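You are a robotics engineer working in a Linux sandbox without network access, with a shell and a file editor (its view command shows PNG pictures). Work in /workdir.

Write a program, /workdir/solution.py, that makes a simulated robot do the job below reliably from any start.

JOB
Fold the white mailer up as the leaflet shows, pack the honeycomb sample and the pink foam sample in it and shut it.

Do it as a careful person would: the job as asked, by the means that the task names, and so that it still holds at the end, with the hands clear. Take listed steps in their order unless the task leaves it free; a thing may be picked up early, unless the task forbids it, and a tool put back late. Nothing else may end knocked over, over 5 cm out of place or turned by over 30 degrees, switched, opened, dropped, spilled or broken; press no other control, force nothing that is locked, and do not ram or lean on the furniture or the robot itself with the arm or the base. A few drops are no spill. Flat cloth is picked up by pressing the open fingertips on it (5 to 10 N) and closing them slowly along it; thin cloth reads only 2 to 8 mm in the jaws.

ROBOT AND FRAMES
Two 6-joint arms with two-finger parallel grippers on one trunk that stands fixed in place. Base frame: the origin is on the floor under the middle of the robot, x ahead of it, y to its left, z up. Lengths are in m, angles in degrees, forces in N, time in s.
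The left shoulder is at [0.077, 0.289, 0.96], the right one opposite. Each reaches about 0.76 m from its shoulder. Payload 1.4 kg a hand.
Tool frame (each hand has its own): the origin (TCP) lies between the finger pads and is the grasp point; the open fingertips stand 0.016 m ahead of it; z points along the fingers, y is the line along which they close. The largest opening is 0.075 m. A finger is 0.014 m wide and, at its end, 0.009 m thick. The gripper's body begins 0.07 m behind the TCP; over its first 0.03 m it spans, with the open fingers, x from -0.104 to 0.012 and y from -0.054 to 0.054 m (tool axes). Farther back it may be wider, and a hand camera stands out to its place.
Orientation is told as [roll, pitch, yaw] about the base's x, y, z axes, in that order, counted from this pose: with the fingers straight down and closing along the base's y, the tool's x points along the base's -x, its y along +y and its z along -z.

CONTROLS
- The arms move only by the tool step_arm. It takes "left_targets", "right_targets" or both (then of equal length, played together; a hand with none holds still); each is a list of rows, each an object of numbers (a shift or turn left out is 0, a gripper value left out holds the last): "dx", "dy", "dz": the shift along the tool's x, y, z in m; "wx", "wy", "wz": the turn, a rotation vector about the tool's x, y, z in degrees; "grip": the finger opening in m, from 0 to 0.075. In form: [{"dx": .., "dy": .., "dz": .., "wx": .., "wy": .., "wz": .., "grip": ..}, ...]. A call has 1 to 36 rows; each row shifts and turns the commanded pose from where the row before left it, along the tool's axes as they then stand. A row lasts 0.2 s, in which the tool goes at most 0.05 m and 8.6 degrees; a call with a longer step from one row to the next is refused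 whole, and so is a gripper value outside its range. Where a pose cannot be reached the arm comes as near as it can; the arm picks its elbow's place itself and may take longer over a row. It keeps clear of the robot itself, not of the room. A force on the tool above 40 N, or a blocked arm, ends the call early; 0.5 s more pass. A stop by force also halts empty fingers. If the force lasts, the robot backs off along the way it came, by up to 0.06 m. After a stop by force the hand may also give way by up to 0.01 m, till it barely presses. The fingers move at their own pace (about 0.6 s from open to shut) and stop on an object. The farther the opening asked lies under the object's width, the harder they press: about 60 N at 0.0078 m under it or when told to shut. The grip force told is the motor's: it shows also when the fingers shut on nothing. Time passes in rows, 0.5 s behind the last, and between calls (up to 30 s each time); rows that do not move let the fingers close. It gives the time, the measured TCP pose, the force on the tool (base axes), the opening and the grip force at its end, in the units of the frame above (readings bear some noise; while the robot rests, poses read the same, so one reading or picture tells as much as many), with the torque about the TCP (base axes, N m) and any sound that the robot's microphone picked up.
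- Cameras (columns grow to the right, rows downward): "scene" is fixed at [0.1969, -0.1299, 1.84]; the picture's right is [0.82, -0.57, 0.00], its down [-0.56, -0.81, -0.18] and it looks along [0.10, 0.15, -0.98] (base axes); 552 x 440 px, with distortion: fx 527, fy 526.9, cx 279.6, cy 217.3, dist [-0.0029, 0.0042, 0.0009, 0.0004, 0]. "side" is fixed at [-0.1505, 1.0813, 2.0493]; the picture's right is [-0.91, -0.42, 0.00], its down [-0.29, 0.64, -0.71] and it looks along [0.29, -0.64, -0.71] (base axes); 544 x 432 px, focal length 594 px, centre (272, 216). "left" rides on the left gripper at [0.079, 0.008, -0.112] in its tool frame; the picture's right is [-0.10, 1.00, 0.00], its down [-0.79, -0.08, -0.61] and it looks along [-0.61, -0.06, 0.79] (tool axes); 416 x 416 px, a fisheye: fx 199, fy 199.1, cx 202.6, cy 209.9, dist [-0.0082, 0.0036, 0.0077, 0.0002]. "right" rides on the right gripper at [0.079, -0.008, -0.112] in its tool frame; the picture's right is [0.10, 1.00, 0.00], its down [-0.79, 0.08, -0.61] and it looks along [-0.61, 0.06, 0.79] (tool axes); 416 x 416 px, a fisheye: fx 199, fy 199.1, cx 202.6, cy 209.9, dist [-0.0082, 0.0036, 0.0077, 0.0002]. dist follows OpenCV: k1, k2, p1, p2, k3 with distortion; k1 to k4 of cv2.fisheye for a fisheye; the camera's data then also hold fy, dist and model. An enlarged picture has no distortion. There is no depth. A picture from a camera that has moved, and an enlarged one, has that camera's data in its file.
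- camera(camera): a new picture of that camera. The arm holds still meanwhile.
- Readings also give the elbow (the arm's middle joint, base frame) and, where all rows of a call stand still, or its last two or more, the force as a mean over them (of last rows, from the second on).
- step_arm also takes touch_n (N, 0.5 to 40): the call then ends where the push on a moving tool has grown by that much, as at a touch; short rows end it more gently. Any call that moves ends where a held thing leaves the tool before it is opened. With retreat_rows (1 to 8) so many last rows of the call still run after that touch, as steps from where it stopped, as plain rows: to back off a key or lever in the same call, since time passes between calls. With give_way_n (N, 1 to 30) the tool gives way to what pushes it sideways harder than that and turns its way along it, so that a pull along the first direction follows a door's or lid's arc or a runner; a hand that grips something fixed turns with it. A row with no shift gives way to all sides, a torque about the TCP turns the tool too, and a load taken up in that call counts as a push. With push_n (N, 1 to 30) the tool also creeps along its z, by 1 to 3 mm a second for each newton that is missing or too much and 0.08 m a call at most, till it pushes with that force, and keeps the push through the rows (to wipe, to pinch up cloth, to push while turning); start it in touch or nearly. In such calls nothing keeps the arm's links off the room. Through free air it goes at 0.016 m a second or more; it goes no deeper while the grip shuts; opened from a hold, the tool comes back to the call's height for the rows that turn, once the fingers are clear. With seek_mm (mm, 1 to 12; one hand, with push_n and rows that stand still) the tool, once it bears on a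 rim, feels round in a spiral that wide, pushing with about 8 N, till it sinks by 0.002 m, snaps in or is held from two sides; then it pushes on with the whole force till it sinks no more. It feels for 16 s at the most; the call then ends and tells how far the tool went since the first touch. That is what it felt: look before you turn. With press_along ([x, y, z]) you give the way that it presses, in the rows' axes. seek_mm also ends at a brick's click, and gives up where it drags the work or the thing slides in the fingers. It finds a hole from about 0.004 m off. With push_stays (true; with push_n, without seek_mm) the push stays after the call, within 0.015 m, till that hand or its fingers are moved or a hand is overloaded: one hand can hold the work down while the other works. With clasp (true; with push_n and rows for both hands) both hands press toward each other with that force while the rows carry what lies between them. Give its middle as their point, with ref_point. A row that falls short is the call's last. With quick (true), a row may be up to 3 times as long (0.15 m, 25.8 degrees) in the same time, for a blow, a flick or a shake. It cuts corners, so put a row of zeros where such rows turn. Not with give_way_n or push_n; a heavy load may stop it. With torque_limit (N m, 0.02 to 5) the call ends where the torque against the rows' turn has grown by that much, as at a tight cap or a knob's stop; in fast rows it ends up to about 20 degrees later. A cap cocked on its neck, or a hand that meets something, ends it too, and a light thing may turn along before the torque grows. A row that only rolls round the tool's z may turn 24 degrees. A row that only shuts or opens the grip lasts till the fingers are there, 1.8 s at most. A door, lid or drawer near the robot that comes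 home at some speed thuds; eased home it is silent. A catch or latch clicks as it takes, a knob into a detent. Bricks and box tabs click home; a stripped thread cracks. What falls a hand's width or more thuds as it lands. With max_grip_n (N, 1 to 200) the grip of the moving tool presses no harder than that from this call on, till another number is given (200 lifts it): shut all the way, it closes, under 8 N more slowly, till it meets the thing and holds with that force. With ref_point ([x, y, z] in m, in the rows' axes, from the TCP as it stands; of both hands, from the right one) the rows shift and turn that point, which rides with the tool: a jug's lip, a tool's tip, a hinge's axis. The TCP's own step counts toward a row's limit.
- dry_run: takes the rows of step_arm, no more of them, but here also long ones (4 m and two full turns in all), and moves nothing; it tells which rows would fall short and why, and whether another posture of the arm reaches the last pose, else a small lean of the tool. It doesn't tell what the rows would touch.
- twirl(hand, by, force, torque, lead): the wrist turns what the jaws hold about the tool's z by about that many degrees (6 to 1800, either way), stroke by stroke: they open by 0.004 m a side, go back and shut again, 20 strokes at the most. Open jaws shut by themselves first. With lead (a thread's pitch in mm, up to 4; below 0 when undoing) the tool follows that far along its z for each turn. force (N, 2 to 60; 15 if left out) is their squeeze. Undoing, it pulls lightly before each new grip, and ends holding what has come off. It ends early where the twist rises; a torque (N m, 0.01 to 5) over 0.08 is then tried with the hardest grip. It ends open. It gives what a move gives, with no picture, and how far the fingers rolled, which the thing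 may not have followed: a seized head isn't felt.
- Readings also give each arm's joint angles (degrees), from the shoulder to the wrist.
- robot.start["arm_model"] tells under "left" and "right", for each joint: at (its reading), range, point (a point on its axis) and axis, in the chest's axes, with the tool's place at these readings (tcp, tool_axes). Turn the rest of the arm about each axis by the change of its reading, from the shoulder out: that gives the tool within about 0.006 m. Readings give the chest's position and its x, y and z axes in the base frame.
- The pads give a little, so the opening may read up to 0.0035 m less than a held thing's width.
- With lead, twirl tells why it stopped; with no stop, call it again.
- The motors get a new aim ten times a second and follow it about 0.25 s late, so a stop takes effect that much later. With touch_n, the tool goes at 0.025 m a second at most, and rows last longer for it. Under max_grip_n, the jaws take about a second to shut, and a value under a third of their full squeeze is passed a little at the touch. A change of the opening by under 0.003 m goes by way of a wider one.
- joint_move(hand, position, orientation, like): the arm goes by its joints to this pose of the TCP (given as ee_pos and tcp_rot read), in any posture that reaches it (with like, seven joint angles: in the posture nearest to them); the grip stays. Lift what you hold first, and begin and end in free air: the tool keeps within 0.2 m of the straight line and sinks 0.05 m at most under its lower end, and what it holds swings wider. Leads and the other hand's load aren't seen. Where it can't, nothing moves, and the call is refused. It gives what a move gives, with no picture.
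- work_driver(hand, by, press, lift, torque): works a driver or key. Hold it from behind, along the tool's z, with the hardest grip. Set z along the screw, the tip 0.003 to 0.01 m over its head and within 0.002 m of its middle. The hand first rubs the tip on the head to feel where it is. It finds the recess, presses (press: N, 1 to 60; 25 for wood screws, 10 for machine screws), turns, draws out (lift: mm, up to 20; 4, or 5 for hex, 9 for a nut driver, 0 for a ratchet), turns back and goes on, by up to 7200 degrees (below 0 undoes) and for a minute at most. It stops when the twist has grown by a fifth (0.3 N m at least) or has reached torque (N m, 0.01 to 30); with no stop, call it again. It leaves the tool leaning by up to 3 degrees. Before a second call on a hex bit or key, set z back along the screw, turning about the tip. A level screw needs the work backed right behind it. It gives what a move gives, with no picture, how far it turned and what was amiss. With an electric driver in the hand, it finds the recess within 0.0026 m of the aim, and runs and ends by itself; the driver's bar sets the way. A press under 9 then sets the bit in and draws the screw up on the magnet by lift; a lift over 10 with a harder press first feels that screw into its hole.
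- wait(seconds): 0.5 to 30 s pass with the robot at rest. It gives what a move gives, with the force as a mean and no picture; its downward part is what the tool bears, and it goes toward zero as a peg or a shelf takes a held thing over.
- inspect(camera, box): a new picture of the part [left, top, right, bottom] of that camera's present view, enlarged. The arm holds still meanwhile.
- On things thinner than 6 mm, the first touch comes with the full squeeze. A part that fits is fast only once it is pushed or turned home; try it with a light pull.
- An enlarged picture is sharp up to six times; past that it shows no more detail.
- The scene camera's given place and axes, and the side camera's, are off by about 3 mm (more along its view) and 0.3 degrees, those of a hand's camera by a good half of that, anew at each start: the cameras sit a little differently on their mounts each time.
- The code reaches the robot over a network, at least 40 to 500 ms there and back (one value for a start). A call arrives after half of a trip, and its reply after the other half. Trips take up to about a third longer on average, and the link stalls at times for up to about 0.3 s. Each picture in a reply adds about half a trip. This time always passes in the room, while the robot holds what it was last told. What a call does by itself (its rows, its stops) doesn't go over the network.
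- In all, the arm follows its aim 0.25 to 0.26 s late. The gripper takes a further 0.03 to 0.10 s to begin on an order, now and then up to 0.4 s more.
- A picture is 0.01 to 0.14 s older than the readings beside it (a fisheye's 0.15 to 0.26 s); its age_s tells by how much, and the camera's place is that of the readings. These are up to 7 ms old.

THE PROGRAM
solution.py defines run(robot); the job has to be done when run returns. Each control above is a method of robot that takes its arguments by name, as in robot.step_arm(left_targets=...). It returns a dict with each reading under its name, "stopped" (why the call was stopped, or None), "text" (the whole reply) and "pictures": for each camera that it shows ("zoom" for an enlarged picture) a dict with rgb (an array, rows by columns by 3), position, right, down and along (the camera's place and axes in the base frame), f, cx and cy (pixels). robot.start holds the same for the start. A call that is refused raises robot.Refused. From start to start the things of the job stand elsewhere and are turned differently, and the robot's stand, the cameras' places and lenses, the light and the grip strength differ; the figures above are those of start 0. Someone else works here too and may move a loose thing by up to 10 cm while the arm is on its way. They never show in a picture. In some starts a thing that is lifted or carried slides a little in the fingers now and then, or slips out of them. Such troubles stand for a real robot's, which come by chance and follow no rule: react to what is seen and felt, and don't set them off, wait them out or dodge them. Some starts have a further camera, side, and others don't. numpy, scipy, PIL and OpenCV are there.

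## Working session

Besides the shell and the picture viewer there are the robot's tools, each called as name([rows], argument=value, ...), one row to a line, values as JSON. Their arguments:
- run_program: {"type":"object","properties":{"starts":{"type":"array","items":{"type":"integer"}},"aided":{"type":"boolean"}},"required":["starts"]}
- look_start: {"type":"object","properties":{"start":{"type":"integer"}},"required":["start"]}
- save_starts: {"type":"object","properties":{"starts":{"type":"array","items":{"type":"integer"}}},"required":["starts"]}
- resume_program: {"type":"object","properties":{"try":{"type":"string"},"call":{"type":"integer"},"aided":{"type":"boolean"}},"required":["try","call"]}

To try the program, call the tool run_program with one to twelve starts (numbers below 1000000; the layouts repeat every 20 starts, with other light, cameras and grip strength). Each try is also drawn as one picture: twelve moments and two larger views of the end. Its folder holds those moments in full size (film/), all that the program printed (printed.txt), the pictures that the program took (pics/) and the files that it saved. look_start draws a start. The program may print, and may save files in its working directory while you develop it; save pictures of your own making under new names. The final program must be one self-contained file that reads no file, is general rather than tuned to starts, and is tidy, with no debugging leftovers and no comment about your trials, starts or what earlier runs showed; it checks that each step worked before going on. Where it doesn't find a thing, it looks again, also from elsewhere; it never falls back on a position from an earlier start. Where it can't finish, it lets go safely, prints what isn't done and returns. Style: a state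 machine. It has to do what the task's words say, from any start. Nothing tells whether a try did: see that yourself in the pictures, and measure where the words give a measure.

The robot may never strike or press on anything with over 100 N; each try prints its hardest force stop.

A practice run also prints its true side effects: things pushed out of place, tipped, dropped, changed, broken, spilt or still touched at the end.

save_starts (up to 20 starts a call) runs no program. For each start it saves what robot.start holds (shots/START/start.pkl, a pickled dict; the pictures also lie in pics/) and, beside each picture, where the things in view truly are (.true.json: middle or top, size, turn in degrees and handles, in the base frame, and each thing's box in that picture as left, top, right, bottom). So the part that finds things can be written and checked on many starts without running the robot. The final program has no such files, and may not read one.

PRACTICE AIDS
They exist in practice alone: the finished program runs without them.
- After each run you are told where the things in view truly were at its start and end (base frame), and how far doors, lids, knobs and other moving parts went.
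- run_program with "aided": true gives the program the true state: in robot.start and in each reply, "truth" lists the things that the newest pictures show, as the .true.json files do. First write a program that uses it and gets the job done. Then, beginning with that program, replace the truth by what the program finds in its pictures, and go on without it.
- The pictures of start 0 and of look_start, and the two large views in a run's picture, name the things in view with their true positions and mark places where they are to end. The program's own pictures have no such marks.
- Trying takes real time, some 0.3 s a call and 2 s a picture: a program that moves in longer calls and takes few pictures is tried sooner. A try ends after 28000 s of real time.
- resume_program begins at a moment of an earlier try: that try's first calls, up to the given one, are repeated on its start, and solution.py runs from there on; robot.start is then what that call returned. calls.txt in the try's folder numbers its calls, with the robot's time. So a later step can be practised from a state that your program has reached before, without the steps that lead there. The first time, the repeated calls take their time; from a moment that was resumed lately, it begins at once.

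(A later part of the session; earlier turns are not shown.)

run_program(starts=[2,9,11,12,13,5,7,10,14,15,16,17], aided=true)

```text
start 2: the program ran to its end; ended at 1545 s after 636 calls; force stops 0; side effects: none; picture: runs/067_start2/film.png
truly, at the start (base frame, m): white mailer middle [0.472, 0.02, 0.741], turned -71.0 degrees; honeycomb sample middle [0.426, -0.273, 0.749], turned -38.0 degrees; white mailer inside top [0.475, 0.022, 0.743], turned -71.0 degrees; pink foam sample middle [0.578, -0.295, 0.748], turned -157.0 degrees; white mailer left inner wall middle [0.408, 0.202, 0.741], turned to -0.0 degrees (shut 90.0, open 0.0); white mailer left wall top middle [0.418, 0.172, 0.741], turned to -0.0 degrees (shut 90.0, open 0.0); white mailer left outer wall middle [0.429, 0.141, 0.741], turned to -0.0 degrees (shut 90.0, open 0.0); white mailer left back ear middle [0.508, 0.158, 0.741], turned to 0.0 degrees (shut 90.0, open 0.0); white mailer left front ear middle [0.358, 0.105, 0.741], turned to -0.0 degrees (shut 90.0, open 0.0); white mailer left lid wing middle [0.587, 0.176, 0.741], turned to 0.0 degrees (shut 90.0, open 0.0)
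truly, at the end (base frame, m): white mailer middle [0.387, 0.112, 0.741], turned -87.0 degrees; honeycomb sample middle [0.389, 0.117, 0.752], turned 95.0 degrees; white mailer inside top [0.391, 0.112, 0.743], turned -87.0 degrees; pink foam sample middle [0.389, 0.105, 0.769], turned -85.0 degrees; white mailer right wall top middle [0.392, 0.017, 0.801], turned to 83.1 degrees (shut 90.0, open 0.0); white mailer left wall top middle [0.381, 0.207, 0.801], turned to 81.6 degrees (shut 90.0, open 0.0); white mailer right outer wall middle [0.392, 0.014, 0.771], turned to 89.6 degrees (shut 90.0, open 0.0); white mailer right front ear middle [0.362, 0.016, 0.77], turned to 89.4 degrees (shut 90.0, open 0.0); white mailer right inner wall middle [0.392, 0.021, 0.773], turned to 96.2 degrees (shut 90.0, open 0.0); white mailer left outer wall middle [0.381, 0.21, 0.771], turned to 89.6 degrees (shut 90.0, open 0.0); white mailer right lid wing middle [0.392, 0.028, 0.777], turned to 96.3 degrees (shut 90.0, open 0.0); white mailer right back ear middle [0.42, 0.019, 0.769], turned to 89.5 degrees (shut 90.0, open 0.0); white mailer left front ear middle [0.352, 0.205, 0.77], turned to 89.4 degrees (shut 90.0, open 0.0); white mailer left inner wall middle [0.382, 0.203, 0.773], turned to 97.6 degrees (shut 90.0, open 0.0); white mailer left back ear middle [0.41, 0.209, 0.769], turned to 89.5 degrees (shut 90.0, open 0.0); white mailer left lid wing middle [0.383, 0.197, 0.777], turned to 96.3 degrees (shut 90.0, open 0.0)
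truly, parts that move: white mailer left inner wall turns from 90 (shut) to 0 (open) degrees: -0 at the start, -0 to 110.9 on the way, 97.6 at the end; white mailer left wall top turns from 90 (shut) to 0 (open) degrees: -0 at the start, -0.2 to 99.2 on the way, 81.6 at the end; white mailer left outer wall turns from 90 (shut) to 0 (open) degrees: -0 at the start, -0 to 90.4 on the way, 89.6 at the end; white mailer left back ear turns from 90 (shut) to 0 (open) degrees: 0 at the start, -8 to 139.3 on the way, 89.5 at the end; white mailer left front ear turns from 90 (shut) to 0 (open) degrees: -0 at the start, -13.6 to 147.3 on the way, 89.4 at the end; white mailer left lid wing turns from 90 (shut) to 0 (open) degrees: 0 at the start, -0.7 to 161 on the way, 96.3 at the end; white mailer right front ear turns from 90 (shut) to 0 (open) degrees: -0 at the start, -13.6 to 148 on the way, 89.4 at the end; white mailer front wall turns from 90 (shut) to 0 (open) degrees: 0 at the start, 0 to 142.9 on the way, 89.2 at the end
fold_tuck: a pose was out of reach
END None {'place_blank': 3, 'fold_tuck': 3}

start 9: the program ran to its end; ended at 2176 s after 1029 calls; force stops 0; side effects: none; picture: runs/067_start9/film.png
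truly, at the start (base frame, m): white mailer middle [0.285, 0.219, 0.741], turned -82.0 degrees; honeycomb sample middle [0.294, -0.115, 0.749], turned 53.0 degrees; white mailer inside top [0.289, 0.219, 0.743], turned -82.0 degrees; pink foam sample middle [0.484, 0.035, 0.748], turned 161.0 degrees; white mailer left back ear middle [0.346, 0.347, 0.741], turned to 0.0 degrees (shut 90.0, open 0.0); white mailer back wall middle [0.365, 0.231, 0.741], turned to -0.0 degrees (shut 90.0, open 0.0); glue pot middle [0.546, -0.5, 1.009], turned 90.0 degrees; white mailer left lid wing middle [0.428, 0.35, 0.741], turned to 0.0 degrees (shut 90.0, open 0.0); white mailer lid middle [0.444, 0.242, 0.741], turned to -0.0 degrees (shut 90.0, open 0.0); rubber stamp middle [0.496, -0.68, 1.003], turned -90.0 degrees; white mailer left outer wall middle [0.266, 0.345, 0.741], turned to -0.0 degrees (shut 90.0, open 0.0); white mailer left wall top middle [0.261, 0.378, 0.741], turned to -0.0 degrees (shut 90.0, open 0.0); white mailer tuck flap middle [0.518, 0.254, 0.741], turned to -0.0 degrees (shut 90.0, open 0.0); white mailer left inner wall middle [0.256, 0.409, 0.741], turned to -0.0 degrees (shut 90.0, open 0.0); white mailer right back ear middle [0.381, 0.114, 0.741], turned to 0.0 degrees (shut 90.0, open 0.0); white mailer right lid wing middle [0.46, 0.135, 0.741], turned to 0.0 degrees (shut 90.0, open 0.0)
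truly, at the end (base frame, m): white mailer middle [0.379, 0.114, 0.741], turned -85.0 degrees; honeycomb sample middle [0.387, 0.122, 0.752], turned 95.0 degrees; white mailer inside top [0.383, 0.115, 0.743], turned -85.0 degrees; pink foam sample middle [0.384, 0.126, 0.769], turned -85.0 degrees; white mailer left lid wing middle [0.431, 0.228, 0.85], turned to 0.0 degrees (shut 90.0, open 0.0); white mailer right lid wing middle [0.451, 0.012, 0.85], turned to -1.3 degrees (shut 90.0, open 0.0); white mailer left wall top middle [0.367, 0.25, 0.789], turned to 53.6 degrees (shut 90.0, open 0.0); white mailer left inner wall middle [0.369, 0.222, 0.8], turned to 61.7 degrees (shut 90.0, open 0.0); white mailer right wall top middle [0.388, 0.02, 0.801], turned to 78.7 degrees (shut 90.0, open 0.0); white mailer left outer wall middle [0.369, 0.232, 0.764], turned to 48.5 degrees (shut 90.0, open 0.0); white mailer right outer wall middle [0.388, 0.016, 0.771], turned to 89.6 degrees (shut 90.0, open 0.0); white mailer left front ear middle [0.342, 0.207, 0.77], turned to 88.5 degrees (shut 90.0, open 0.0); white mailer right inner wall middle [0.387, 0.023, 0.773], turned to 100.5 degrees (shut 90.0, open 0.0); white mailer left back ear middle [0.402, 0.214, 0.772], turned to 83.9 degrees (shut 90.0, open 0.0); white mailer right front ear middle [0.359, 0.017, 0.77], turned to 89.5 degrees (shut 90.0, open 0.0); white mailer right back ear middle [0.419, 0.022, 0.772], turned to 89.4 degrees (shut 90.0, open 0.0)
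truly, parts that move: white mailer left back ear turns from 90 (shut) to 0 (open) degrees: 0 at the start, -1.1 to 141.3 on the way, 83.9 at the end; white mailer back wall turns from 90 (shut) to 0 (open) degrees: -0 at the start, -0 to 138.3 on the way, 84.1 at the end; white mailer left lid wing turns from 90 (shut) to 0 (open) degrees: 0 at the start, -0.6 to 11.4 on the way, 0 at the end; white mailer lid turns from 90 (shut) to 0 (open) degrees: -0 at the start, -1.8 to 14.3 on the way, 0.7 at the end; white mailer left outer wall turns from 90 (shut) to 0 (open) degrees: -0 at the start, -0 to 90.4 on the way, 48.5 at the end; white mailer left wall top turns from 90 (shut) to 0 (open) degrees: -0 at the start, -0 to 99.6 on the way, 53.6 at the end; white mailer tuck flap turns from 90 (shut) to 0 (open) degrees: -0 at the start, -0 to 108.1 on the way, 63.7 at the end; white mailer left inner wall turns from 90 (shut) to 0 (open) degrees: -0 at the start, -0 to 112.1 on the way, 61.7 at the end
fold_wing right: stopped in row 15 (right hand): the arm was blocked (forearm on something outside); the commanded pose is now the measured one
recovering from fold_wing right: stopped in row 6 (right hand): the arm was blocked (forearm on something outside); the commanded pose is now the measured one
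recovering from fold_wing right: stopped in row 4 (right hand): the arm was blocked; the commanded pose is now the measured one
fold_wing right: stopped in row 15 (right hand): the arm was blocked; the commanded pose is now the measured one
recovering from fold_wing right: stopped in row 6 (right hand): the arm was blocked (forearm on something outside); the commanded pose is now the measured one
fold_wing right: stopped in row 15 (right hand): the arm was blocked (forearm on something outside); the commanded pose is now the measured one
recovering from fold_wing right: stopped in row 5 (right hand): the arm was blocked (forearm on something outside); the commanded pose is now the measured one
fold_wing right: stopped in row 15 (right hand): the arm was blocked (forearm on something outside); the commanded pose is now the measured one
recovering from fold_wing right: stopped in row 6 (right hand): the arm was blocked (forearm on something outside); the commanded pose is now the measured one
fold_wing right: stopped in row 16 (right hand): the arm was blocked (forearm on something outside); the commanded pose is now the measured one
recovering from fold_wing right: stopped in row 6 (right hand): the arm was blocked (forearm on something outside); the commanded pose is now the measured one
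fold_wing right: stopped in row 16 (right hand): the arm was blocked (forearm on something outside); the commanded pose is now the measured one
recovering from fold_wing right: stopped in row 5 (right hand): the arm was blocked (forearm on something outside); the commanded pose is now the measured one
fold_wing right: stopped in row 16 (right hand): the arm was blocked; the commanded pose is now the measured one
recovering from fold_wing right: stopped in row 7 (right hand): the arm was blocked; the commanded pose is now the measured one
END fold_wing right {'make_room foam': 3, 'fold_side left': 5, 'fold_wing right': 7}

start 11: the program ran to its end; ended at 622 s after 298 calls; force stops 0; side effects: none; picture: runs/067_start11/film.png
truly, at the start (base frame, m): white mailer middle [0.275, 0.092, 0.741], turned -108.0 degrees; honeycomb sample middle [0.278, -0.309, 0.749], turned -87.0 degrees; white mailer inside top [0.279, 0.091, 0.743], turned -108.0 degrees; pink foam sample middle [0.494, -0.243, 0.748], turned 66.0 degrees; white mailer back wall middle [0.352, 0.068, 0.741], turned to -0.0 degrees (shut 90.0, open 0.0); white mailer front wall middle [0.198, 0.117, 0.741], turned to 0.0 degrees (shut 90.0, open 0.0); white mailer left back ear middle [0.387, 0.18, 0.741], turned to 0.0 degrees (shut 90.0, open 0.0); white mailer left outer wall middle [0.314, 0.214, 0.741], turned to -0.0 degrees (shut 90.0, open 0.0); white mailer lid middle [0.428, 0.043, 0.741], turned to -0.0 degrees (shut 90.0, open 0.0); white mailer right back ear middle [0.315, -0.044, 0.741], turned to 0.0 degrees (shut 90.0, open 0.0); white mailer right outer wall middle [0.236, -0.03, 0.741], turned to -0.0 degrees (shut 90.0, open 0.0); white mailer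 left wall top middle [0.324, 0.245, 0.741], turned to -0.0 degrees (shut 90.0, open 0.0); white mailer left front ear middle [0.235, 0.228, 0.741], turned to -0.0 degrees (shut 90.0, open 0.0); white mailer left lid wing middle [0.461, 0.147, 0.741], turned to 0.0 degrees (shut 90.0, open 0.0); white mailer right front ear middle [0.164, 0.004, 0.741], turned to -0.0 degrees (shut 90.0, open 0.0); white mailer right lid wing middle [0.395, -0.06, 0.741], turned to 0.0 degrees (shut 90.0, open 0.0)
truly, at the end (base frame, m): white mailer middle [0.319, 0.193, 0.742], turned -84.0 degrees; honeycomb sample middle [0.278, -0.309, 0.749], turned -87.0 degrees; white mailer inside top [0.323, 0.194, 0.743], turned -84.0 degrees; pink foam sample middle [0.494, -0.243, 0.748], turned 66.0 degrees; white mailer left inner wall middle [0.297, 0.385, 0.742], turned to -0.0 degrees (shut 90.0, open 0.0); white mailer right inner wall middle [0.34, 0.002, 0.742], turned to -0.0 degrees (shut 90.0, open 0.0); white mailer left wall top middle [0.301, 0.353, 0.742], turned to 0.4 degrees (shut 90.0, open 0.0); white mailer right wall top middle [0.336, 0.033, 0.742], turned to 0.3 degrees (shut 90.0, open 0.0); white mailer left outer wall middle [0.304, 0.321, 0.742], turned to 0.0 degrees (shut 90.0, open 0.0); white mailer right outer wall middle [0.333, 0.066, 0.742], turned to 0.0 degrees (shut 90.0, open 0.0); white mailer left front ear middle [0.227, 0.301, 0.742], turned to 0.0 degrees (shut 90.0, open 0.0); white mailer right front ear middle [0.253, 0.068, 0.742], turned to 0.0 degrees (shut 90.0, open 0.0); white mailer left back ear middle [0.385, 0.319, 0.742], turned to 0.0 degrees (shut 90.0, open 0.0); white mailer right back ear middle [0.411, 0.085, 0.742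], turned to 0.1 degrees (shut 90.0, open 0.0); white mailer left lid wing middle [0.466, 0.319, 0.742], turned to 0.0 degrees (shut 90.0, open 0.0); white mailer right lid wing middle [0.49, 0.103, 0.742], turned to 0.0 degrees (shut 90.0, open 0.0)
truly, parts that move: white mailer back wall turns from 90 (shut) to 0 (open) degrees: -0 at the start, -0 to -0 on the way, 0 at the end; white mailer front wall turns from 90 (shut) to 0 (open) degrees: 0 at the start, 0 to 0.2 on the way, 0.1 at the end; white mailer left back ear turns from 90 (shut) to 0 (open) degrees: 0 at the start, 0 to 0.1 on the way, 0 at the end; white mailer left outer wall turns from 90 (shut) to 0 (open) degrees: -0 at the start, -0 to -0 on the way, 0 at the end; white mailer lid turns from 90 (shut) to 0 (open) degrees: -0 at the start, -0 to -0 on the way, -0 at the end; white mailer right back ear turns from 90 (shut) to 0 (open) degrees: 0 at the start, 0 to 0.2 on the way, 0.1 at the end; white mailer right outer wall turns from 90 (shut) to 0 (open) degrees: -0 at the start, -0 to -0 on the way, 0 at the end; white mailer left wall top turns from 90 (shut) to 0 (open) degrees: -0 at the start, -0 to 0.6 on the way, 0.4 at the end
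END lift_back {'place_blank': 3, 'lift_back': 7}

start 12: the program ran to its end; ended at 1508 s after 703 calls; force stops 1, the hardest at 40 N; side effects: none; picture: runs/067_start12/film.png
truly, at the start (base frame, m): white mailer middle [0.37, 0.199, 0.741], turned -115.0 degrees; honeycomb sample middle [0.368, -0.232, 0.749], turned -121.0 degrees; white mailer inside top [0.374, 0.198, 0.743], turned -115.0 degrees; pink foam sample middle [0.492, -0.073, 0.748], turned -169.0 degrees; white mailer front wall middle [0.297, 0.233, 0.741], turned to 0.0 degrees (shut 90.0, open 0.0); white mailer back wall middle [0.444, 0.166, 0.741], turned to -0.0 degrees (shut 90.0, open 0.0); white mailer right front ear middle [0.249, 0.126, 0.741], turned to -0.0 degrees (shut 90.0, open 0.0); white mailer right outer wall middle [0.317, 0.083, 0.741], turned to -0.0 degrees (shut 90.0, open 0.0); white mailer left front ear middle [0.346, 0.339, 0.741], turned to -0.0 degrees (shut 90.0, open 0.0); white mailer left outer wall middle [0.423, 0.316, 0.741], turned to -0.0 degrees (shut 90.0, open 0.0); white mailer right wall top middle [0.303, 0.053, 0.741], turned to -0.0 degrees (shut 90.0, open 0.0); white mailer right back ear middle [0.393, 0.06, 0.741], turned to 0.0 degrees (shut 90.0, open 0.0); white mailer left back ear middle [0.491, 0.273, 0.741], turned to 0.0 degrees (shut 90.0, open 0.0); white mailer left wall top middle [0.437, 0.346, 0.741], turned to -0.0 degrees (shut 90.0, open 0.0); white mailer right inner wall middle [0.29, 0.024, 0.741], turned to -0.0 degrees (shut 90.0, open 0.0); white mailer lid middle [0.516, 0.133, 0.741], turned to -0.0 degrees (shut 90.0, open 0.0)
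truly, at the end (base frame, m): white mailer middle [0.385, 0.122, 0.741], turned -85.0 degrees; honeycomb sample middle [0.388, 0.124, 0.752], turned -85.0 degrees; white mailer inside top [0.389, 0.122, 0.743], turned -85.0 degrees; pink foam sample middle [0.388, 0.127, 0.769], turned -85.0 degrees; white mailer right wall top middle [0.393, 0.027, 0.801], turned to 82.9 degrees (shut 90.0, open 0.0); white mailer left wall top middle [0.378, 0.217, 0.801], turned to 80.3 degrees (shut 90.0, open 0.0); white mailer right outer wall middle [0.393, 0.024, 0.771], turned to 89.6 degrees (shut 90.0, open 0.0); white mailer right inner wall middle [0.393, 0.031, 0.773], turned to 96.3 degrees (shut 90.0, open 0.0); white mailer right front ear middle [0.364, 0.025, 0.77], turned to 89.4 degrees (shut 90.0, open 0.0); white mailer left outer wall middle [0.378, 0.22, 0.771], turned to 89.6 degrees (shut 90.0, open 0.0); white mailer right back ear middle [0.422, 0.029, 0.769], turned to 89.5 degrees (shut 90.0, open 0.0); white mailer right lid wing middle [0.394, 0.037, 0.777], turned to 96.0 degrees (shut 90.0, open 0.0); white mailer left front ear middle [0.349, 0.214, 0.77], turned to 89.4 degrees (shut 90.0, open 0.0); white mailer left inner wall middle [0.378, 0.213, 0.773], turned to 98.9 degrees (shut 90.0, open 0.0); white mailer left lid wing middle [0.38, 0.207, 0.777], turned to 95.5 degrees (shut 90.0, open 0.0); white mailer left back ear middle [0.406, 0.219, 0.769], turned to 89.5 degrees (shut 90.0, open 0.0)
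truly, parts that move: white mailer front wall turns from 90 (shut) to 0 (open) degrees: 0 at the start, 0 to 142.3 on the way, 89.2 at the end; white mailer back wall turns from 90 (shut) to 0 (open) degrees: -0 at the start, -0 to 138.1 on the way, 90.7 at the end; white mailer right front ear turns from 90 (shut) to 0 (open) degrees: -0 at the start, -12.3 to 144.8 on the way, 89.4 at the end; white mailer right outer wall turns from 90 (shut) to 0 (open) degrees: -0 at the start, -0.1 to 89.9 on the way, 89.6 at the end; white mailer left front ear turns from 90 (shut) to 0 (open) degrees: -0 at the start, -12.3 to 147.4 on the way, 89.4 at the end; white mailer left outer wall turns from 90 (shut) to 0 (open) degrees: -0 at the start, -0 to 90.3 on the way, 89.6 at the end; white mailer right wall top turns from 90 (shut) to 0 (open) degrees: -0 at the start, -0 to 98.8 on the way, 82.9 at the end; white mailer right back ear turns from 90 (shut) to 0 (open) degrees: 0 at the start, -5.1 to 139.5 on the way, 89.5 at the end
place_blank: stopped in row 6 (left hand): the force on the tool passed its limit at 40 N (the readings are from after the stop); the commanded pose is now the measured one
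END None {'place_blank': 3, 'fold_side left': 3}

start 13: the program ran to its end; ended at 2417 s after 1003 calls; force stops 0; side effects: none; picture: runs/067_start13/film.png
truly, at the start (base frame, m): white mailer middle [0.28, 0.195, 0.741], turned -65.0 degrees; honeycomb sample middle [0.282, -0.213, 0.749], turned -83.0 degrees; white mailer inside top [0.284, 0.196, 0.743], turned -65.0 degrees; pink foam sample middle [0.462, -0.171, 0.748], turned 97.0 degrees; white mailer back wall middle [0.354, 0.229, 0.741], turned to -0.0 degrees (shut 90.0, open 0.0); white mailer right back ear middle [0.402, 0.122, 0.741], turned to 0.0 degrees (shut 90.0, open 0.0); white mailer right outer wall middle [0.334, 0.079, 0.741], turned to -0.0 degrees (shut 90.0, open 0.0); white mailer lid middle [0.425, 0.263, 0.741], turned to -0.0 degrees (shut 90.0, open 0.0); white mailer right lid wing middle [0.472, 0.164, 0.741], turned to 0.0 degrees (shut 90.0, open 0.0); white mailer right wall top middle [0.348, 0.049, 0.741], turned to -0.0 degrees (shut 90.0, open 0.0); white mailer front wall middle [0.207, 0.161, 0.741], turned to 0.0 degrees (shut 90.0, open 0.0); white mailer right front ear middle [0.258, 0.055, 0.741], turned to -0.0 degrees (shut 90.0, open 0.0); white mailer right inner wall middle [0.362, 0.02, 0.741], turned to -0.0 degrees (shut 90.0, open 0.0); white mailer left back ear middle [0.303, 0.335, 0.741], turned to 0.0 degrees (shut 90.0, open 0.0); white mailer tuck flap middle [0.494, 0.295, 0.741], turned to -0.0 degrees (shut 90.0, open 0.0); white mailer left outer wall middle [0.226, 0.311, 0.741], turned to -0.0 degrees (shut 90.0, open 0.0)
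truly, at the end (base frame, m): white mailer middle [0.386, 0.132, 0.741], turned -84.0 degrees; honeycomb sample middle [0.399, 0.139, 0.752], turned -84.0 degrees; white mailer inside top [0.39, 0.133, 0.743], turned -84.0 degrees; pink foam sample middle [0.39, 0.136, 0.769], turned 95.0 degrees; white mailer right wall top middle [0.4, -0.009, 0.784], turned to 53.7 degrees (shut 90.0, open 0.0); white mailer right inner wall middle [0.398, 0.018, 0.798], turned to 62.6 degrees (shut 90.0, open 0.0); white mailer right outer wall middle [0.398, 0.012, 0.761], turned to 41.7 degrees (shut 90.0, open 0.0); white mailer left wall top middle [0.377, 0.227, 0.801], turned to 81.5 degrees (shut 90.0, open 0.0); white mailer right front ear middle [0.366, 0.033, 0.77], turned to 86.3 degrees (shut 90.0, open 0.0); white mailer right back ear middle [0.428, 0.039, 0.772], turned to 85.5 degrees (shut 90.0, open 0.0); white mailer right lid wing middle [0.402, 0.048, 0.78], turned to 94.4 degrees (shut 90.0, open 0.0); white mailer left outer wall middle [0.376, 0.23, 0.771], turned to 89.6 degrees (shut 90.0, open 0.0); white mailer left front ear middle [0.347, 0.224, 0.77], turned to 89.4 degrees (shut 90.0, open 0.0); white mailer left inner wall middle [0.377, 0.223, 0.773], turned to 97.7 degrees (shut 90.0, open 0.0); white mailer left lid wing middle [0.385, 0.218, 0.78], turned to 93.7 degrees (shut 90.0, open 0.0); white mailer left back ear middle [0.408, 0.23, 0.772], turned to 89.4 degrees (shut 90.0, open 0.0)
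truly, parts that move: white mailer back wall turns from 90 (shut) to 0 (open) degrees: -0 at the start, -0 to 138.3 on the way, 84 at the end; white mailer right back ear turns from 90 (shut) to 0 (open) degrees: 0 at the start, -5.4 to 144.9 on the way, 85.5 at the end; white mailer right outer wall turns from 90 (shut) to 0 (open) degrees: -0 at the start, -0.1 to 90.4 on the way, 41.7 at the end; white mailer lid turns from 90 (shut) to 0 (open) degrees: -0 at the start, -3.6 to 98.7 on the way, 94.7 at the end; white mailer right lid wing turns from 90 (shut) to 0 (open) degrees: 0 at the start, -2.4 to 159.7 on the way, 94.4 at the end; white mailer right wall top turns from 90 (shut) to 0 (open) degrees: -0 at the start, -0 to 99.5 on the way, 53.7 at the end; white mailer front wall turns from 90 (shut) to 0 (open) degrees: 0 at the start, 0 to 146.9 on the way, 89.1 at the end; white mailer right front ear turns from 90 (shut) to 0 (open) degrees: -0 at the start, -24.7 to 145.2 on the way, 86.3 at the end
END None {'place_blank': 3, 'fold_side left': 4, 'fold_side right': 4, 'shut_lid': 3}

start 5: the program ran to its end; ended at 1394 s after 625 calls; force stops 0; side effects: none; picture: runs/067_start5/film.png
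truly, at the start (base frame, m): white mailer middle [0.246, 0.066, 0.741], turned -101.0 degrees; honeycomb sample middle [0.328, -0.19, 0.749], turned 29.0 degrees; white mailer inside top [0.25, 0.065, 0.743], turned -101.0 degrees; pink foam sample middle [0.491, -0.204, 0.748], turned 88.0 degrees; white mailer left back ear middle [0.346, 0.167, 0.741], turned to 0.0 degrees (shut 90.0, open 0.0); white mailer back wall middle [0.326, 0.051, 0.741], turned to -0.0 degrees (shut 90.0, open 0.0); white mailer left outer wall middle [0.269, 0.192, 0.741], turned to -0.0 degrees (shut 90.0, open 0.0); white mailer left wall top middle [0.275, 0.224, 0.741], turned to -0.0 degrees (shut 90.0, open 0.0); white mailer left lid wing middle [0.424, 0.143, 0.741], turned to 0.0 degrees (shut 90.0, open 0.0); white mailer lid middle [0.404, 0.036, 0.741], turned to -0.0 degrees (shut 90.0, open 0.0); white mailer left inner wall middle [0.281, 0.255, 0.741], turned to -0.0 degrees (shut 90.0, open 0.0); white mailer left front ear middle [0.189, 0.196, 0.741], turned to -0.0 degrees (shut 90.0, open 0.0); white mailer front wall middle [0.166, 0.081, 0.741], turned to 0.0 degrees (shut 90.0, open 0.0); white mailer right back ear middle [0.303, -0.064, 0.741], turned to 0.0 degrees (shut 90.0, open 0.0); white mailer tuck flap middle [0.478, 0.022, 0.741], turned to -0.0 degrees (shut 90.0, open 0.0); white mailer right lid wing middle [0.384, -0.07, 0.741], turned to 0.0 degrees (shut 90.0, open 0.0)
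truly, at the end (base frame, m): white mailer middle [0.39, 0.116, 0.741], turned -85.0 degrees; honeycomb sample middle [0.395, 0.122, 0.752], turned 96.0 degrees; white mailer inside top [0.394, 0.117, 0.743], turned -85.0 degrees; pink foam sample middle [0.396, 0.123, 0.769], turned 96.0 degrees; white mailer right wall top middle [0.399, 0.022, 0.801], turned to 81.6 degrees (shut 90.0, open 0.0); white mailer left wall top middle [0.382, 0.211, 0.801], turned to 81.6 degrees (shut 90.0, open 0.0); white mailer right outer wall middle [0.399, 0.018, 0.771], turned to 89.6 degrees (shut 90.0, open 0.0); white mailer left outer wall middle [0.382, 0.215, 0.771], turned to 89.6 degrees (shut 90.0, open 0.0); white mailer right front ear middle [0.369, 0.019, 0.77], turned to 89.4 degrees (shut 90.0, open 0.0); white mailer right inner wall middle [0.398, 0.025, 0.773], turned to 97.6 degrees (shut 90.0, open 0.0); white mailer left front ear middle [0.353, 0.209, 0.77], turned to 89.4 degrees (shut 90.0, open 0.0); white mailer right lid wing middle [0.399, 0.031, 0.777], turned to 94.1 degrees (shut 90.0, open 0.0); white mailer left inner wall middle [0.382, 0.207, 0.773], turned to 97.6 degrees (shut 90.0, open 0.0); white mailer left lid wing middle [0.385, 0.201, 0.777], turned to 94.9 degrees (shut 90.0, open 0.0); white mailer left back ear middle [0.411, 0.214, 0.769], turned to 89.5 degrees (shut 90.0, open 0.0); white mailer lid middle [0.391, 0.116, 0.798], turned to 91.9 degrees (shut 90.0, open 0.0)
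truly, parts that move: white mailer left back ear turns from 90 (shut) to 0 (open) degrees: 0 at the start, -1.2 to 140.9 on the way, 89.5 at the end; white mailer back wall turns from 90 (shut) to 0 (open) degrees: -0 at the start, -0 to 138.4 on the way, 90.8 at the end; white mailer left outer wall turns from 90 (shut) to 0 (open) degrees: -0 at the start, -0 to 90.2 on the way, 89.6 at the end; white mailer left wall top turns from 90 (shut) to 0 (open) degrees: -0 at the start, -0 to 99.1 on the way, 81.6 at the end; white mailer left lid wing turns from 90 (shut) to 0 (open) degrees: 0 at the start, -0.5 to 160.3 on the way, 94.9 at the end; white mailer lid turns from 90 (shut) to 0 (open) degrees: -0 at the start, -3.4 to 91.9 on the way, 91.9 at the end; white mailer left inner wall turns from 90 (shut) to 0 (open) degrees: -0 at the start, -0 to 110.7 on the way, 97.6 at the end; white mailer left front ear turns from 90 (shut) to 0 (open) degrees: -0 at the start, -21.9 to 150.8 on the way, 89.4 at the end
END None {}

start 7: the program ran to its end; ended at 1669 s after 747 calls; force stops 0; side effects: none; picture: runs/067_start7/film.png
truly, at the start (base frame, m): white mailer middle [0.259, 0.119, 0.741], turned -90.0 degrees; honeycomb sample middle [0.289, -0.193, 0.749], turned -43.0 degrees; white mailer inside top [0.263, 0.119, 0.743], turned -90.0 degrees; pink foam sample middle [0.453, -0.149, 0.748], turned 153.0 degrees; white mailer back wall middle [0.34, 0.119, 0.741], turned to -0.0 degrees (shut 90.0, open 0.0); white mailer left back ear middle [0.338, 0.237, 0.741], turned to 0.0 degrees (shut 90.0, open 0.0); white mailer left lid wing middle [0.42, 0.228, 0.741], turned to 0.0 degrees (shut 90.0, open 0.0); white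 mailer lid middle [0.419, 0.119, 0.741], turned to -0.0 degrees (shut 90.0, open 0.0); white mailer left outer wall middle [0.259, 0.247, 0.741], turned to -0.0 degrees (shut 90.0, open 0.0); white mailer right inner wall middle [0.259, -0.074, 0.741], turned to -0.0 degrees (shut 90.0, open 0.0); white mailer left wall top middle [0.259, 0.28, 0.741], turned to -0.0 degrees (shut 90.0, open 0.0); white mailer tuck flap middle [0.495, 0.119, 0.741], turned to -0.0 degrees (shut 90.0, open 0.0); white mailer right wall top middle [0.259, -0.042, 0.741], turned to -0.0 degrees (shut 90.0, open 0.0); white mailer left inner wall middle [0.259, 0.312, 0.741], turned to -0.0 degrees (shut 90.0, open 0.0); white mailer right back ear middle [0.339, 0.002, 0.741], turned to 0.0 degrees (shut 90.0, open 0.0); white mailer right lid wing middle [0.42, 0.011, 0.741], turned to 0.0 degrees (shut 90.0, open 0.0)
truly, at the end (base frame, m): white mailer middle [0.384, 0.118, 0.741], turned -85.0 degrees; honeycomb sample middle [0.39, 0.123, 0.752], turned -84.0 degrees; white mailer inside top [0.388, 0.118, 0.743], turned -85.0 degrees; pink foam sample middle [0.391, 0.126, 0.769], turned -84.0 degrees; white mailer left wall top middle [0.375, 0.213, 0.801], turned to 80.4 degrees (shut 90.0, open 0.0); white mailer right wall top middle [0.393, 0.023, 0.801], turned to 82.5 degrees (shut 90.0, open 0.0); white mailer left outer wall middle [0.375, 0.216, 0.771], turned to 89.6 degrees (shut 90.0, open 0.0); white mailer right outer wall middle [0.393, 0.02, 0.771], turned to 89.6 degrees (shut 90.0, open 0.0); white mailer left inner wall middle [0.375, 0.209, 0.773], turned to 98.8 degrees (shut 90.0, open 0.0); white mailer left front ear middle [0.346, 0.21, 0.77], turned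 to 89.4 degrees (shut 90.0, open 0.0); white mailer right front ear middle [0.364, 0.02, 0.77], turned to 89.4 degrees (shut 90.0, open 0.0); white mailer left back ear middle [0.403, 0.215, 0.769], turned to 89.5 degrees (shut 90.0, open 0.0); white mailer left lid wing middle [0.377, 0.202, 0.777], turned to 96.1 degrees (shut 90.0, open 0.0); white mailer right inner wall middle [0.393, 0.027, 0.773], turned to 96.7 degrees (shut 90.0, open 0.0); white mailer right lid wing middle [0.394, 0.034, 0.777], turned to 96.0 degrees (shut 90.0, open 0.0); white mailer right back ear middle [0.422, 0.026, 0.769], turned to 89.5 degrees (shut 90.0, open 0.0)
truly, parts that move: white mailer back wall turns from 90 (shut) to 0 (open) degrees: -0 at the start, -0 to 138.2 on the way, 91 at the end; white mailer left back ear turns from 90 (shut) to 0 (open) degrees: 0 at the start, -1.3 to 143.9 on the way, 89.5 at the end; white mailer left lid wing turns from 90 (shut) to 0 (open) degrees: 0 at the start, -1.1 to 160.8 on the way, 96.1 at the end; white mailer lid turns from 90 (shut) to 0 (open) degrees: -0 at the start, -3.2 to 91.7 on the way, 91.6 at the end; white mailer left outer wall turns from 90 (shut) to 0 (open) degrees: -0 at the start, -0 to 90.4 on the way, 89.6 at the end; white mailer right inner wall turns from 90 (shut) to 0 (open) degrees: -0 at the start, -0.1 to 111 on the way, 96.7 at the end; white mailer left wall top turns from 90 (shut) to 0 (open) degrees: -0 at the start, -0 to 99.5 on the way, 80.4 at the end; white mailer tuck flap turns from 90 (shut) to 0 (open) degrees: -0 at the start, -0 to 126.9 on the way, 87.9 at the end
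END None {'place_blank': 3, 'fold_side left': 4}

start 10: the program ran to its end; ended at 2171 s after 926 calls; force stops 0; side effects: none; picture: runs/067_start10/film.png
truly, at the start (base frame, m): white mailer middle [0.341, 0.286, 0.741], turned -58.0 degrees; honeycomb sample middle [0.454, -0.172, 0.749], turned 14.0 degrees; white mailer inside top [0.344, 0.288, 0.743], turned -58.0 degrees; pink foam sample middle [0.319, -0.073, 0.748], turned -7.0 degrees; white mailer back wall middle [0.41, 0.329, 0.741], turned to -0.0 degrees (shut 90.0, open 0.0); white mailer front wall middle [0.273, 0.243, 0.741], turned to 0.0 degrees (shut 90.0, open 0.0); white mailer right outer wall middle [0.409, 0.177, 0.741], turned to -0.0 degrees (shut 90.0, open 0.0); white mailer right back ear middle [0.471, 0.229, 0.741], turned to 0.0 degrees (shut 90.0, open 0.0); white mailer right front ear middle [0.336, 0.144, 0.741], turned to -0.0 degrees (shut 90.0, open 0.0); white mailer left outer wall middle [0.273, 0.394, 0.741], turned to -0.0 degrees (shut 90.0, open 0.0); white mailer left back ear middle [0.346, 0.428, 0.741], turned to 0.0 degrees (shut 90.0, open 0.0); white mailer left front ear middle [0.211, 0.343, 0.741], turned to -0.0 degrees (shut 90.0, open 0.0); white mailer right wall top middle [0.427, 0.15, 0.741], turned to -0.0 degrees (shut 90.0, open 0.0); white mailer lid middle [0.477, 0.371, 0.741], turned to -0.0 degrees (shut 90.0, open 0.0); white mailer left wall top middle [0.255, 0.422, 0.741], turned to -0.0 degrees (shut 90.0, open 0.0); white mailer right inner wall middle [0.444, 0.123, 0.741], turned to -0.0 degrees (shut 90.0, open 0.0)
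truly, at the end (base frame, m): white mailer middle [0.39, 0.109, 0.741], turned -84.0 degrees; honeycomb sample middle [0.395, 0.116, 0.752], turned 98.0 degrees; white mailer inside top [0.394, 0.109, 0.743], turned -84.0 degrees; pink foam sample middle [0.396, 0.114, 0.769], turned 96.0 degrees; white mailer left lid wing middle [0.439, 0.223, 0.85], turned to 0.1 degrees (shut 90.0, open 0.0); white mailer right lid wing middle [0.463, 0.008, 0.85], turned to -1.3 degrees (shut 90.0, open 0.0); white mailer right wall top middle [0.404, -0.024, 0.791], turned to 53.6 degrees (shut 90.0, open 0.0); white mailer right inner wall middle [0.401, 0.004, 0.8], turned to 63.0 degrees (shut 90.0, open 0.0); white mailer left wall top middle [0.38, 0.204, 0.801], turned to 80.9 degrees (shut 90.0, open 0.0); white mailer right outer wall middle [0.403, -0.007, 0.765], turned to 51.6 degrees (shut 90.0, open 0.0); white mailer left outer wall middle [0.379, 0.207, 0.771], turned to 89.6 degrees (shut 90.0, open 0.0); white mailer left inner wall middle [0.38, 0.2, 0.773], turned to 98.3 degrees (shut 90.0, open 0.0); white mailer left front ear middle [0.351, 0.2, 0.77], turned to 89.4 degrees (shut 90.0, open 0.0); white mailer right front ear middle [0.371, 0.011, 0.77], turned to 87.6 degrees (shut 90.0, open 0.0); white mailer left back ear middle [0.411, 0.207, 0.772], turned to 89.4 degrees (shut 90.0, open 0.0); white mailer right back ear middle [0.432, 0.016, 0.772], turned to 84.2 degrees (shut 90.0, open 0.0)
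truly, parts that move: white mailer back wall turns from 90 (shut) to 0 (open) degrees: -0 at the start, -0 to 137.6 on the way, 84.7 at the end; white mailer front wall turns from 90 (shut) to 0 (open) degrees: 0 at the start, 0 to 146.7 on the way, 89.9 at the end; white mailer right outer wall turns from 90 (shut) to 0 (open) degrees: -0 at the start, -0.1 to 90.4 on the way, 51.6 at the end; white mailer right back ear turns from 90 (shut) to 0 (open) degrees: 0 at the start, -4.4 to 141.8 on the way, 84.2 at the end; white mailer right front ear turns from 90 (shut) to 0 (open) degrees: -0 at the start, -24.2 to 147.3 on the way, 87.6 at the end; white mailer left outer wall turns from 90 (shut) to 0 (open) degrees: -0 at the start, -0 to 90.4 on the way, 89.6 at the end; white mailer left back ear turns from 90 (shut) to 0 (open) degrees: 0 at the start, -1.2 to 142.7 on the way, 89.4 at the end; white mailer left front ear turns from 90 (shut) to 0 (open) degrees: -0 at the start, -24.2 to 141 on the way, 89.4 at the end
fold_wing right: stopped in row 16 (right hand): the arm was blocked; the commanded pose is now the measured one
recovering from fold_wing right: stopped in row 6 (right hand): the arm was blocked; the commanded pose is now the measured one
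recovering from fold_wing right: stopped in row 4 (right hand): the arm was blocked; the commanded pose is now the measured one
fold_wing right: stopped in row 15 (right hand): the arm was blocked (forearm on something outside); the commanded pose is now the measured one
recovering from fold_wing right: stopped in row 6 (right hand): the arm was blocked (forearm on something outside); the commanded pose is now the measured one
recovering from fold_wing right: stopped in row 4 (right hand): the arm was blocked; the commanded pose is now the measured one
fold_wing right: stopped in row 15 (right hand): the arm was blocked (forearm on something outside); the commanded pose is now the measured one
recovering from fold_wing right: stopped in row 6 (right hand): the arm was blocked (forearm on something outside); the commanded pose is now the measured one
fold_wing right: stopped in row 15 (right hand): the arm was blocked (forearm on something outside); the commanded pose is now the measured one
recovering from fold_wing right: stopped in row 6 (right hand): the arm was blocked (forearm on something outside); the commanded pose is now the measured one
fold_wing right: stopped in row 15 (right hand): the arm was blocked (forearm on something outside); the commanded pose is now the measured one
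recovering from fold_wing right: stopped in row 6 (right hand): the arm was blocked; the commanded pose is now the measured one
fold_wing right: stopped in row 15 (right hand): the arm was blocked (forearm on something outside); the commanded pose is now the measured one
recovering from fold_wing right: stopped in row 6 (right hand): the arm was blocked (forearm on something outside); the commanded pose is now the measured one
fold_wing right: stopped in row 15 (right hand): the arm was blocked (forearm on something outside); the commanded pose is now the measured one
recovering from fold_wing right: stopped in row 7 (right hand): the arm was blocked (forearm on something outside); the commanded pose is now the measured one
END fold_wing right {'make_room foam': 3, 'fold_side right': 4, 'fold_wing right': 7}

start 14: the program ran to its end; ended at 1986 s after 888 calls; force stops 0; side effects: none; picture: runs/067_start14/film.png
truly, at the start (base frame, m): white mailer middle [0.425, 0.027, 0.741], turned -117.0 degrees; honeycomb sample middle [0.448, -0.252, 0.749], turned 76.0 degrees; white mailer inside top [0.428, 0.025, 0.743], turned -117.0 degrees; pink foam sample middle [0.561, -0.263, 0.748], turned 45.0 degrees; white mailer front wall middle [0.353, 0.064, 0.741], turned to 0.0 degrees (shut 90.0, open 0.0); white mailer right front ear middle [0.301, -0.042, 0.741], turned to -0.0 degrees (shut 90.0, open 0.0); white mailer left front ear middle [0.407, 0.168, 0.741], turned to -0.0 degrees (shut 90.0, open 0.0); white mailer right outer wall middle [0.367, -0.087, 0.741], turned to -0.0 degrees (shut 90.0, open 0.0); white mailer left outer wall middle [0.483, 0.141, 0.741], turned to -0.0 degrees (shut 90.0, open 0.0); white mailer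 right wall top middle [0.352, -0.116, 0.741], turned to -0.0 degrees (shut 90.0, open 0.0); white mailer left wall top middle [0.498, 0.17, 0.741], turned to -0.0 degrees (shut 90.0, open 0.0); white mailer right inner wall middle [0.338, -0.145, 0.741], turned to -0.0 degrees (shut 90.0, open 0.0); white mailer back wall middle [0.497, -0.01, 0.741], turned to -0.0 degrees (shut 90.0, open 0.0); white mailer left inner wall middle [0.512, 0.199, 0.741], turned to -0.0 degrees (shut 90.0, open 0.0); white mailer right back ear middle [0.443, -0.114, 0.741], turned to 0.0 degrees (shut 90.0, open 0.0); white mailer left back ear middle [0.549, 0.096, 0.741], turned to 0.0 degrees (shut 90.0, open 0.0)
truly, at the end (base frame, m): white mailer middle [0.378, 0.184, 0.741], turned -85.0 degrees; honeycomb sample middle [0.448, -0.252, 0.749], turned 76.0 degrees; white mailer inside top [0.382, 0.185, 0.743], turned -85.0 degrees; pink foam sample middle [0.561, -0.263, 0.748], turned 45.0 degrees; white mailer left lid wing middle [0.424, 0.297, 0.851], turned to -0.0 degrees (shut 90.0, open 0.0); white mailer right lid wing middle [0.443, 0.081, 0.851], turned to -0.1 degrees (shut 90.0, open 0.0); white mailer left wall top middle [0.37, 0.279, 0.801], turned to 81.4 degrees (shut 90.0, open 0.0); white mailer right wall top middle [0.387, 0.09, 0.802], turned to 69.7 degrees (shut 90.0, open 0.0); white mailer left outer wall middle [0.37, 0.283, 0.771], turned to 89.6 degrees (shut 90.0, open 0.0); white mailer right outer wall middle [0.387, 0.086, 0.771], turned to 89.8 degrees (shut 90.0, open 0.0); white mailer left inner wall middle [0.37, 0.276, 0.773], turned to 97.9 degrees (shut 90.0, open 0.0); white mailer left front ear middle [0.341, 0.277, 0.77],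 turned to 89.4 degrees (shut 90.0, open 0.0); white mailer left back ear middle [0.401, 0.282, 0.771], turned to 89.4 degrees (shut 90.0, open 0.0); white mailer right inner wall middle [0.386, 0.094, 0.774], turned to 108.3 degrees (shut 90.0, open 0.0); white mailer right front ear middle [0.357, 0.087, 0.77], turned to 89.5 degrees (shut 90.0, open 0.0); white mailer right back ear middle [0.417, 0.092, 0.771], turned to 89.5 degrees (shut 90.0, open 0.0)
truly, parts that move: white mailer front wall turns from 90 (shut) to 0 (open) degrees: 0 at the start, 0 to 146 on the way, 88.9 at the end; white mailer right front ear turns from 90 (shut) to 0 (open) degrees: -0 at the start, -22.1 to 145.6 on the way, 89.5 at the end; white mailer left front ear turns from 90 (shut) to 0 (open) degrees: -0 at the start, -22.1 to 143.5 on the way, 89.4 at the end; white mailer right outer wall turns from 90 (shut) to 0 (open) degrees: -0 at the start, -0.1 to 90.3 on the way, 89.8 at the end; white mailer left outer wall turns from 90 (shut) to 0 (open) degrees: -0 at the start, -0 to 90.3 on the way, 89.6 at the end; white mailer right wall top turns from 90 (shut) to 0 (open) degrees: -0 at the start, -0 to 99.4 on the way, 69.7 at the end; white mailer left wall top turns from 90 (shut) to 0 (open) degrees: -0 at the start, -0 to 99.4 on the way, 81.4 at the end; white mailer right inner wall turns from 90 (shut) to 0 (open) degrees: -0 at the start, -0 to 112 on the way, 108.3 at the end
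END fold_side right {'place_blank': 3, 'fold_back': 3, 'fold_side right': 7}

start 15: the program ran to its end; ended at 1746 s after 685 calls; force stops 0; side effects: none; picture: runs/067_start15/film.png
truly, at the start (base frame, m): white mailer middle [0.373, 0.06, 0.741], turned -62.0 degrees; honeycomb sample middle [0.566, -0.186, 0.749], turned 129.0 degrees; white mailer inside top [0.377, 0.062, 0.743], turned -62.0 degrees; pink foam sample middle [0.445, -0.225, 0.748], turned 125.0 degrees; white mailer left outer wall middle [0.314, 0.174, 0.741], turned to -0.0 degrees (shut 90.0, open 0.0); white mailer left front ear middle [0.248, 0.127, 0.741], turned to -0.0 degrees (shut 90.0, open 0.0); white mailer left wall top middle [0.299, 0.203, 0.741], turned to -0.0 degrees (shut 90.0, open 0.0); white mailer front wall middle [0.302, 0.023, 0.741], turned to 0.0 degrees (shut 90.0, open 0.0); white mailer left back ear middle [0.389, 0.201, 0.741], turned to 0.0 degrees (shut 90.0, open 0.0); white mailer left inner wall middle [0.284, 0.231, 0.741], turned to -0.0 degrees (shut 90.0, open 0.0); white mailer back wall middle [0.445, 0.098, 0.741], turned to -0.0 degrees (shut 90.0, open 0.0); white mailer left lid wing middle [0.465, 0.231, 0.741], turned to 0.0 degrees (shut 90.0, open 0.0); white mailer lid middle [0.515, 0.135, 0.741], turned to -0.0 degrees (shut 90.0, open 0.0); white mailer right front ear middle [0.358, -0.081, 0.741], turned to -0.0 degrees (shut 90.0, open 0.0); white mailer right outer wall middle [0.433, -0.053, 0.741], turned to -0.0 degrees (shut 90.0, open 0.0); white mailer right back ear middle [0.499, -0.006, 0.741], turned to 0.0 degrees (shut 90.0, open 0.0)
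truly, at the end (base frame, m): white mailer middle [0.448, 0.166, 0.741], turned -90.0 degrees; honeycomb sample middle [0.566, -0.186, 0.749], turned 129.0 degrees; white mailer inside top [0.452, 0.166, 0.743], turned -90.0 degrees; pink foam sample middle [0.445, -0.225, 0.748], turned 125.0 degrees; white mailer right wall top middle [0.447, 0.03, 0.789], turned to 53.1 degrees (shut 90.0, open 0.0); white mailer right inner wall middle [0.448, 0.058, 0.801], turned to 61.3 degrees (shut 90.0, open 0.0); white mailer right lid wing middle [0.517, 0.057, 0.849], turned to -0.4 degrees (shut 90.0, open 0.0); white mailer right outer wall middle [0.447, 0.048, 0.764], turned to 48.6 degrees (shut 90.0, open 0.0); white mailer right front ear middle [0.417, 0.069, 0.771], turned to 83.5 degrees (shut 90.0, open 0.0); white mailer right back ear middle [0.481, 0.07, 0.773], turned to 86.1 degrees (shut 90.0, open 0.0); white mailer left wall top middle [0.449, 0.3, 0.791], turned to 58.5 degrees (shut 90.0, open 0.0); white mailer left inner wall middle [0.449, 0.271, 0.801], turned to 55.2 degrees (shut 90.0, open 0.0); white mailer left lid wing middle [0.518, 0.274, 0.849], turned to -0.1 degrees (shut 90.0, open 0.0); white mailer left outer wall middle [0.449, 0.283, 0.765], turned to 51.9 degrees (shut 90.0, open 0.0); white mailer left front ear middle [0.419, 0.263, 0.771], turned to 86.7 degrees (shut 90.0, open 0.0); white mailer left back ear middle [0.483, 0.262, 0.773], turned to 88.7 degrees (shut 90.0, open 0.0)
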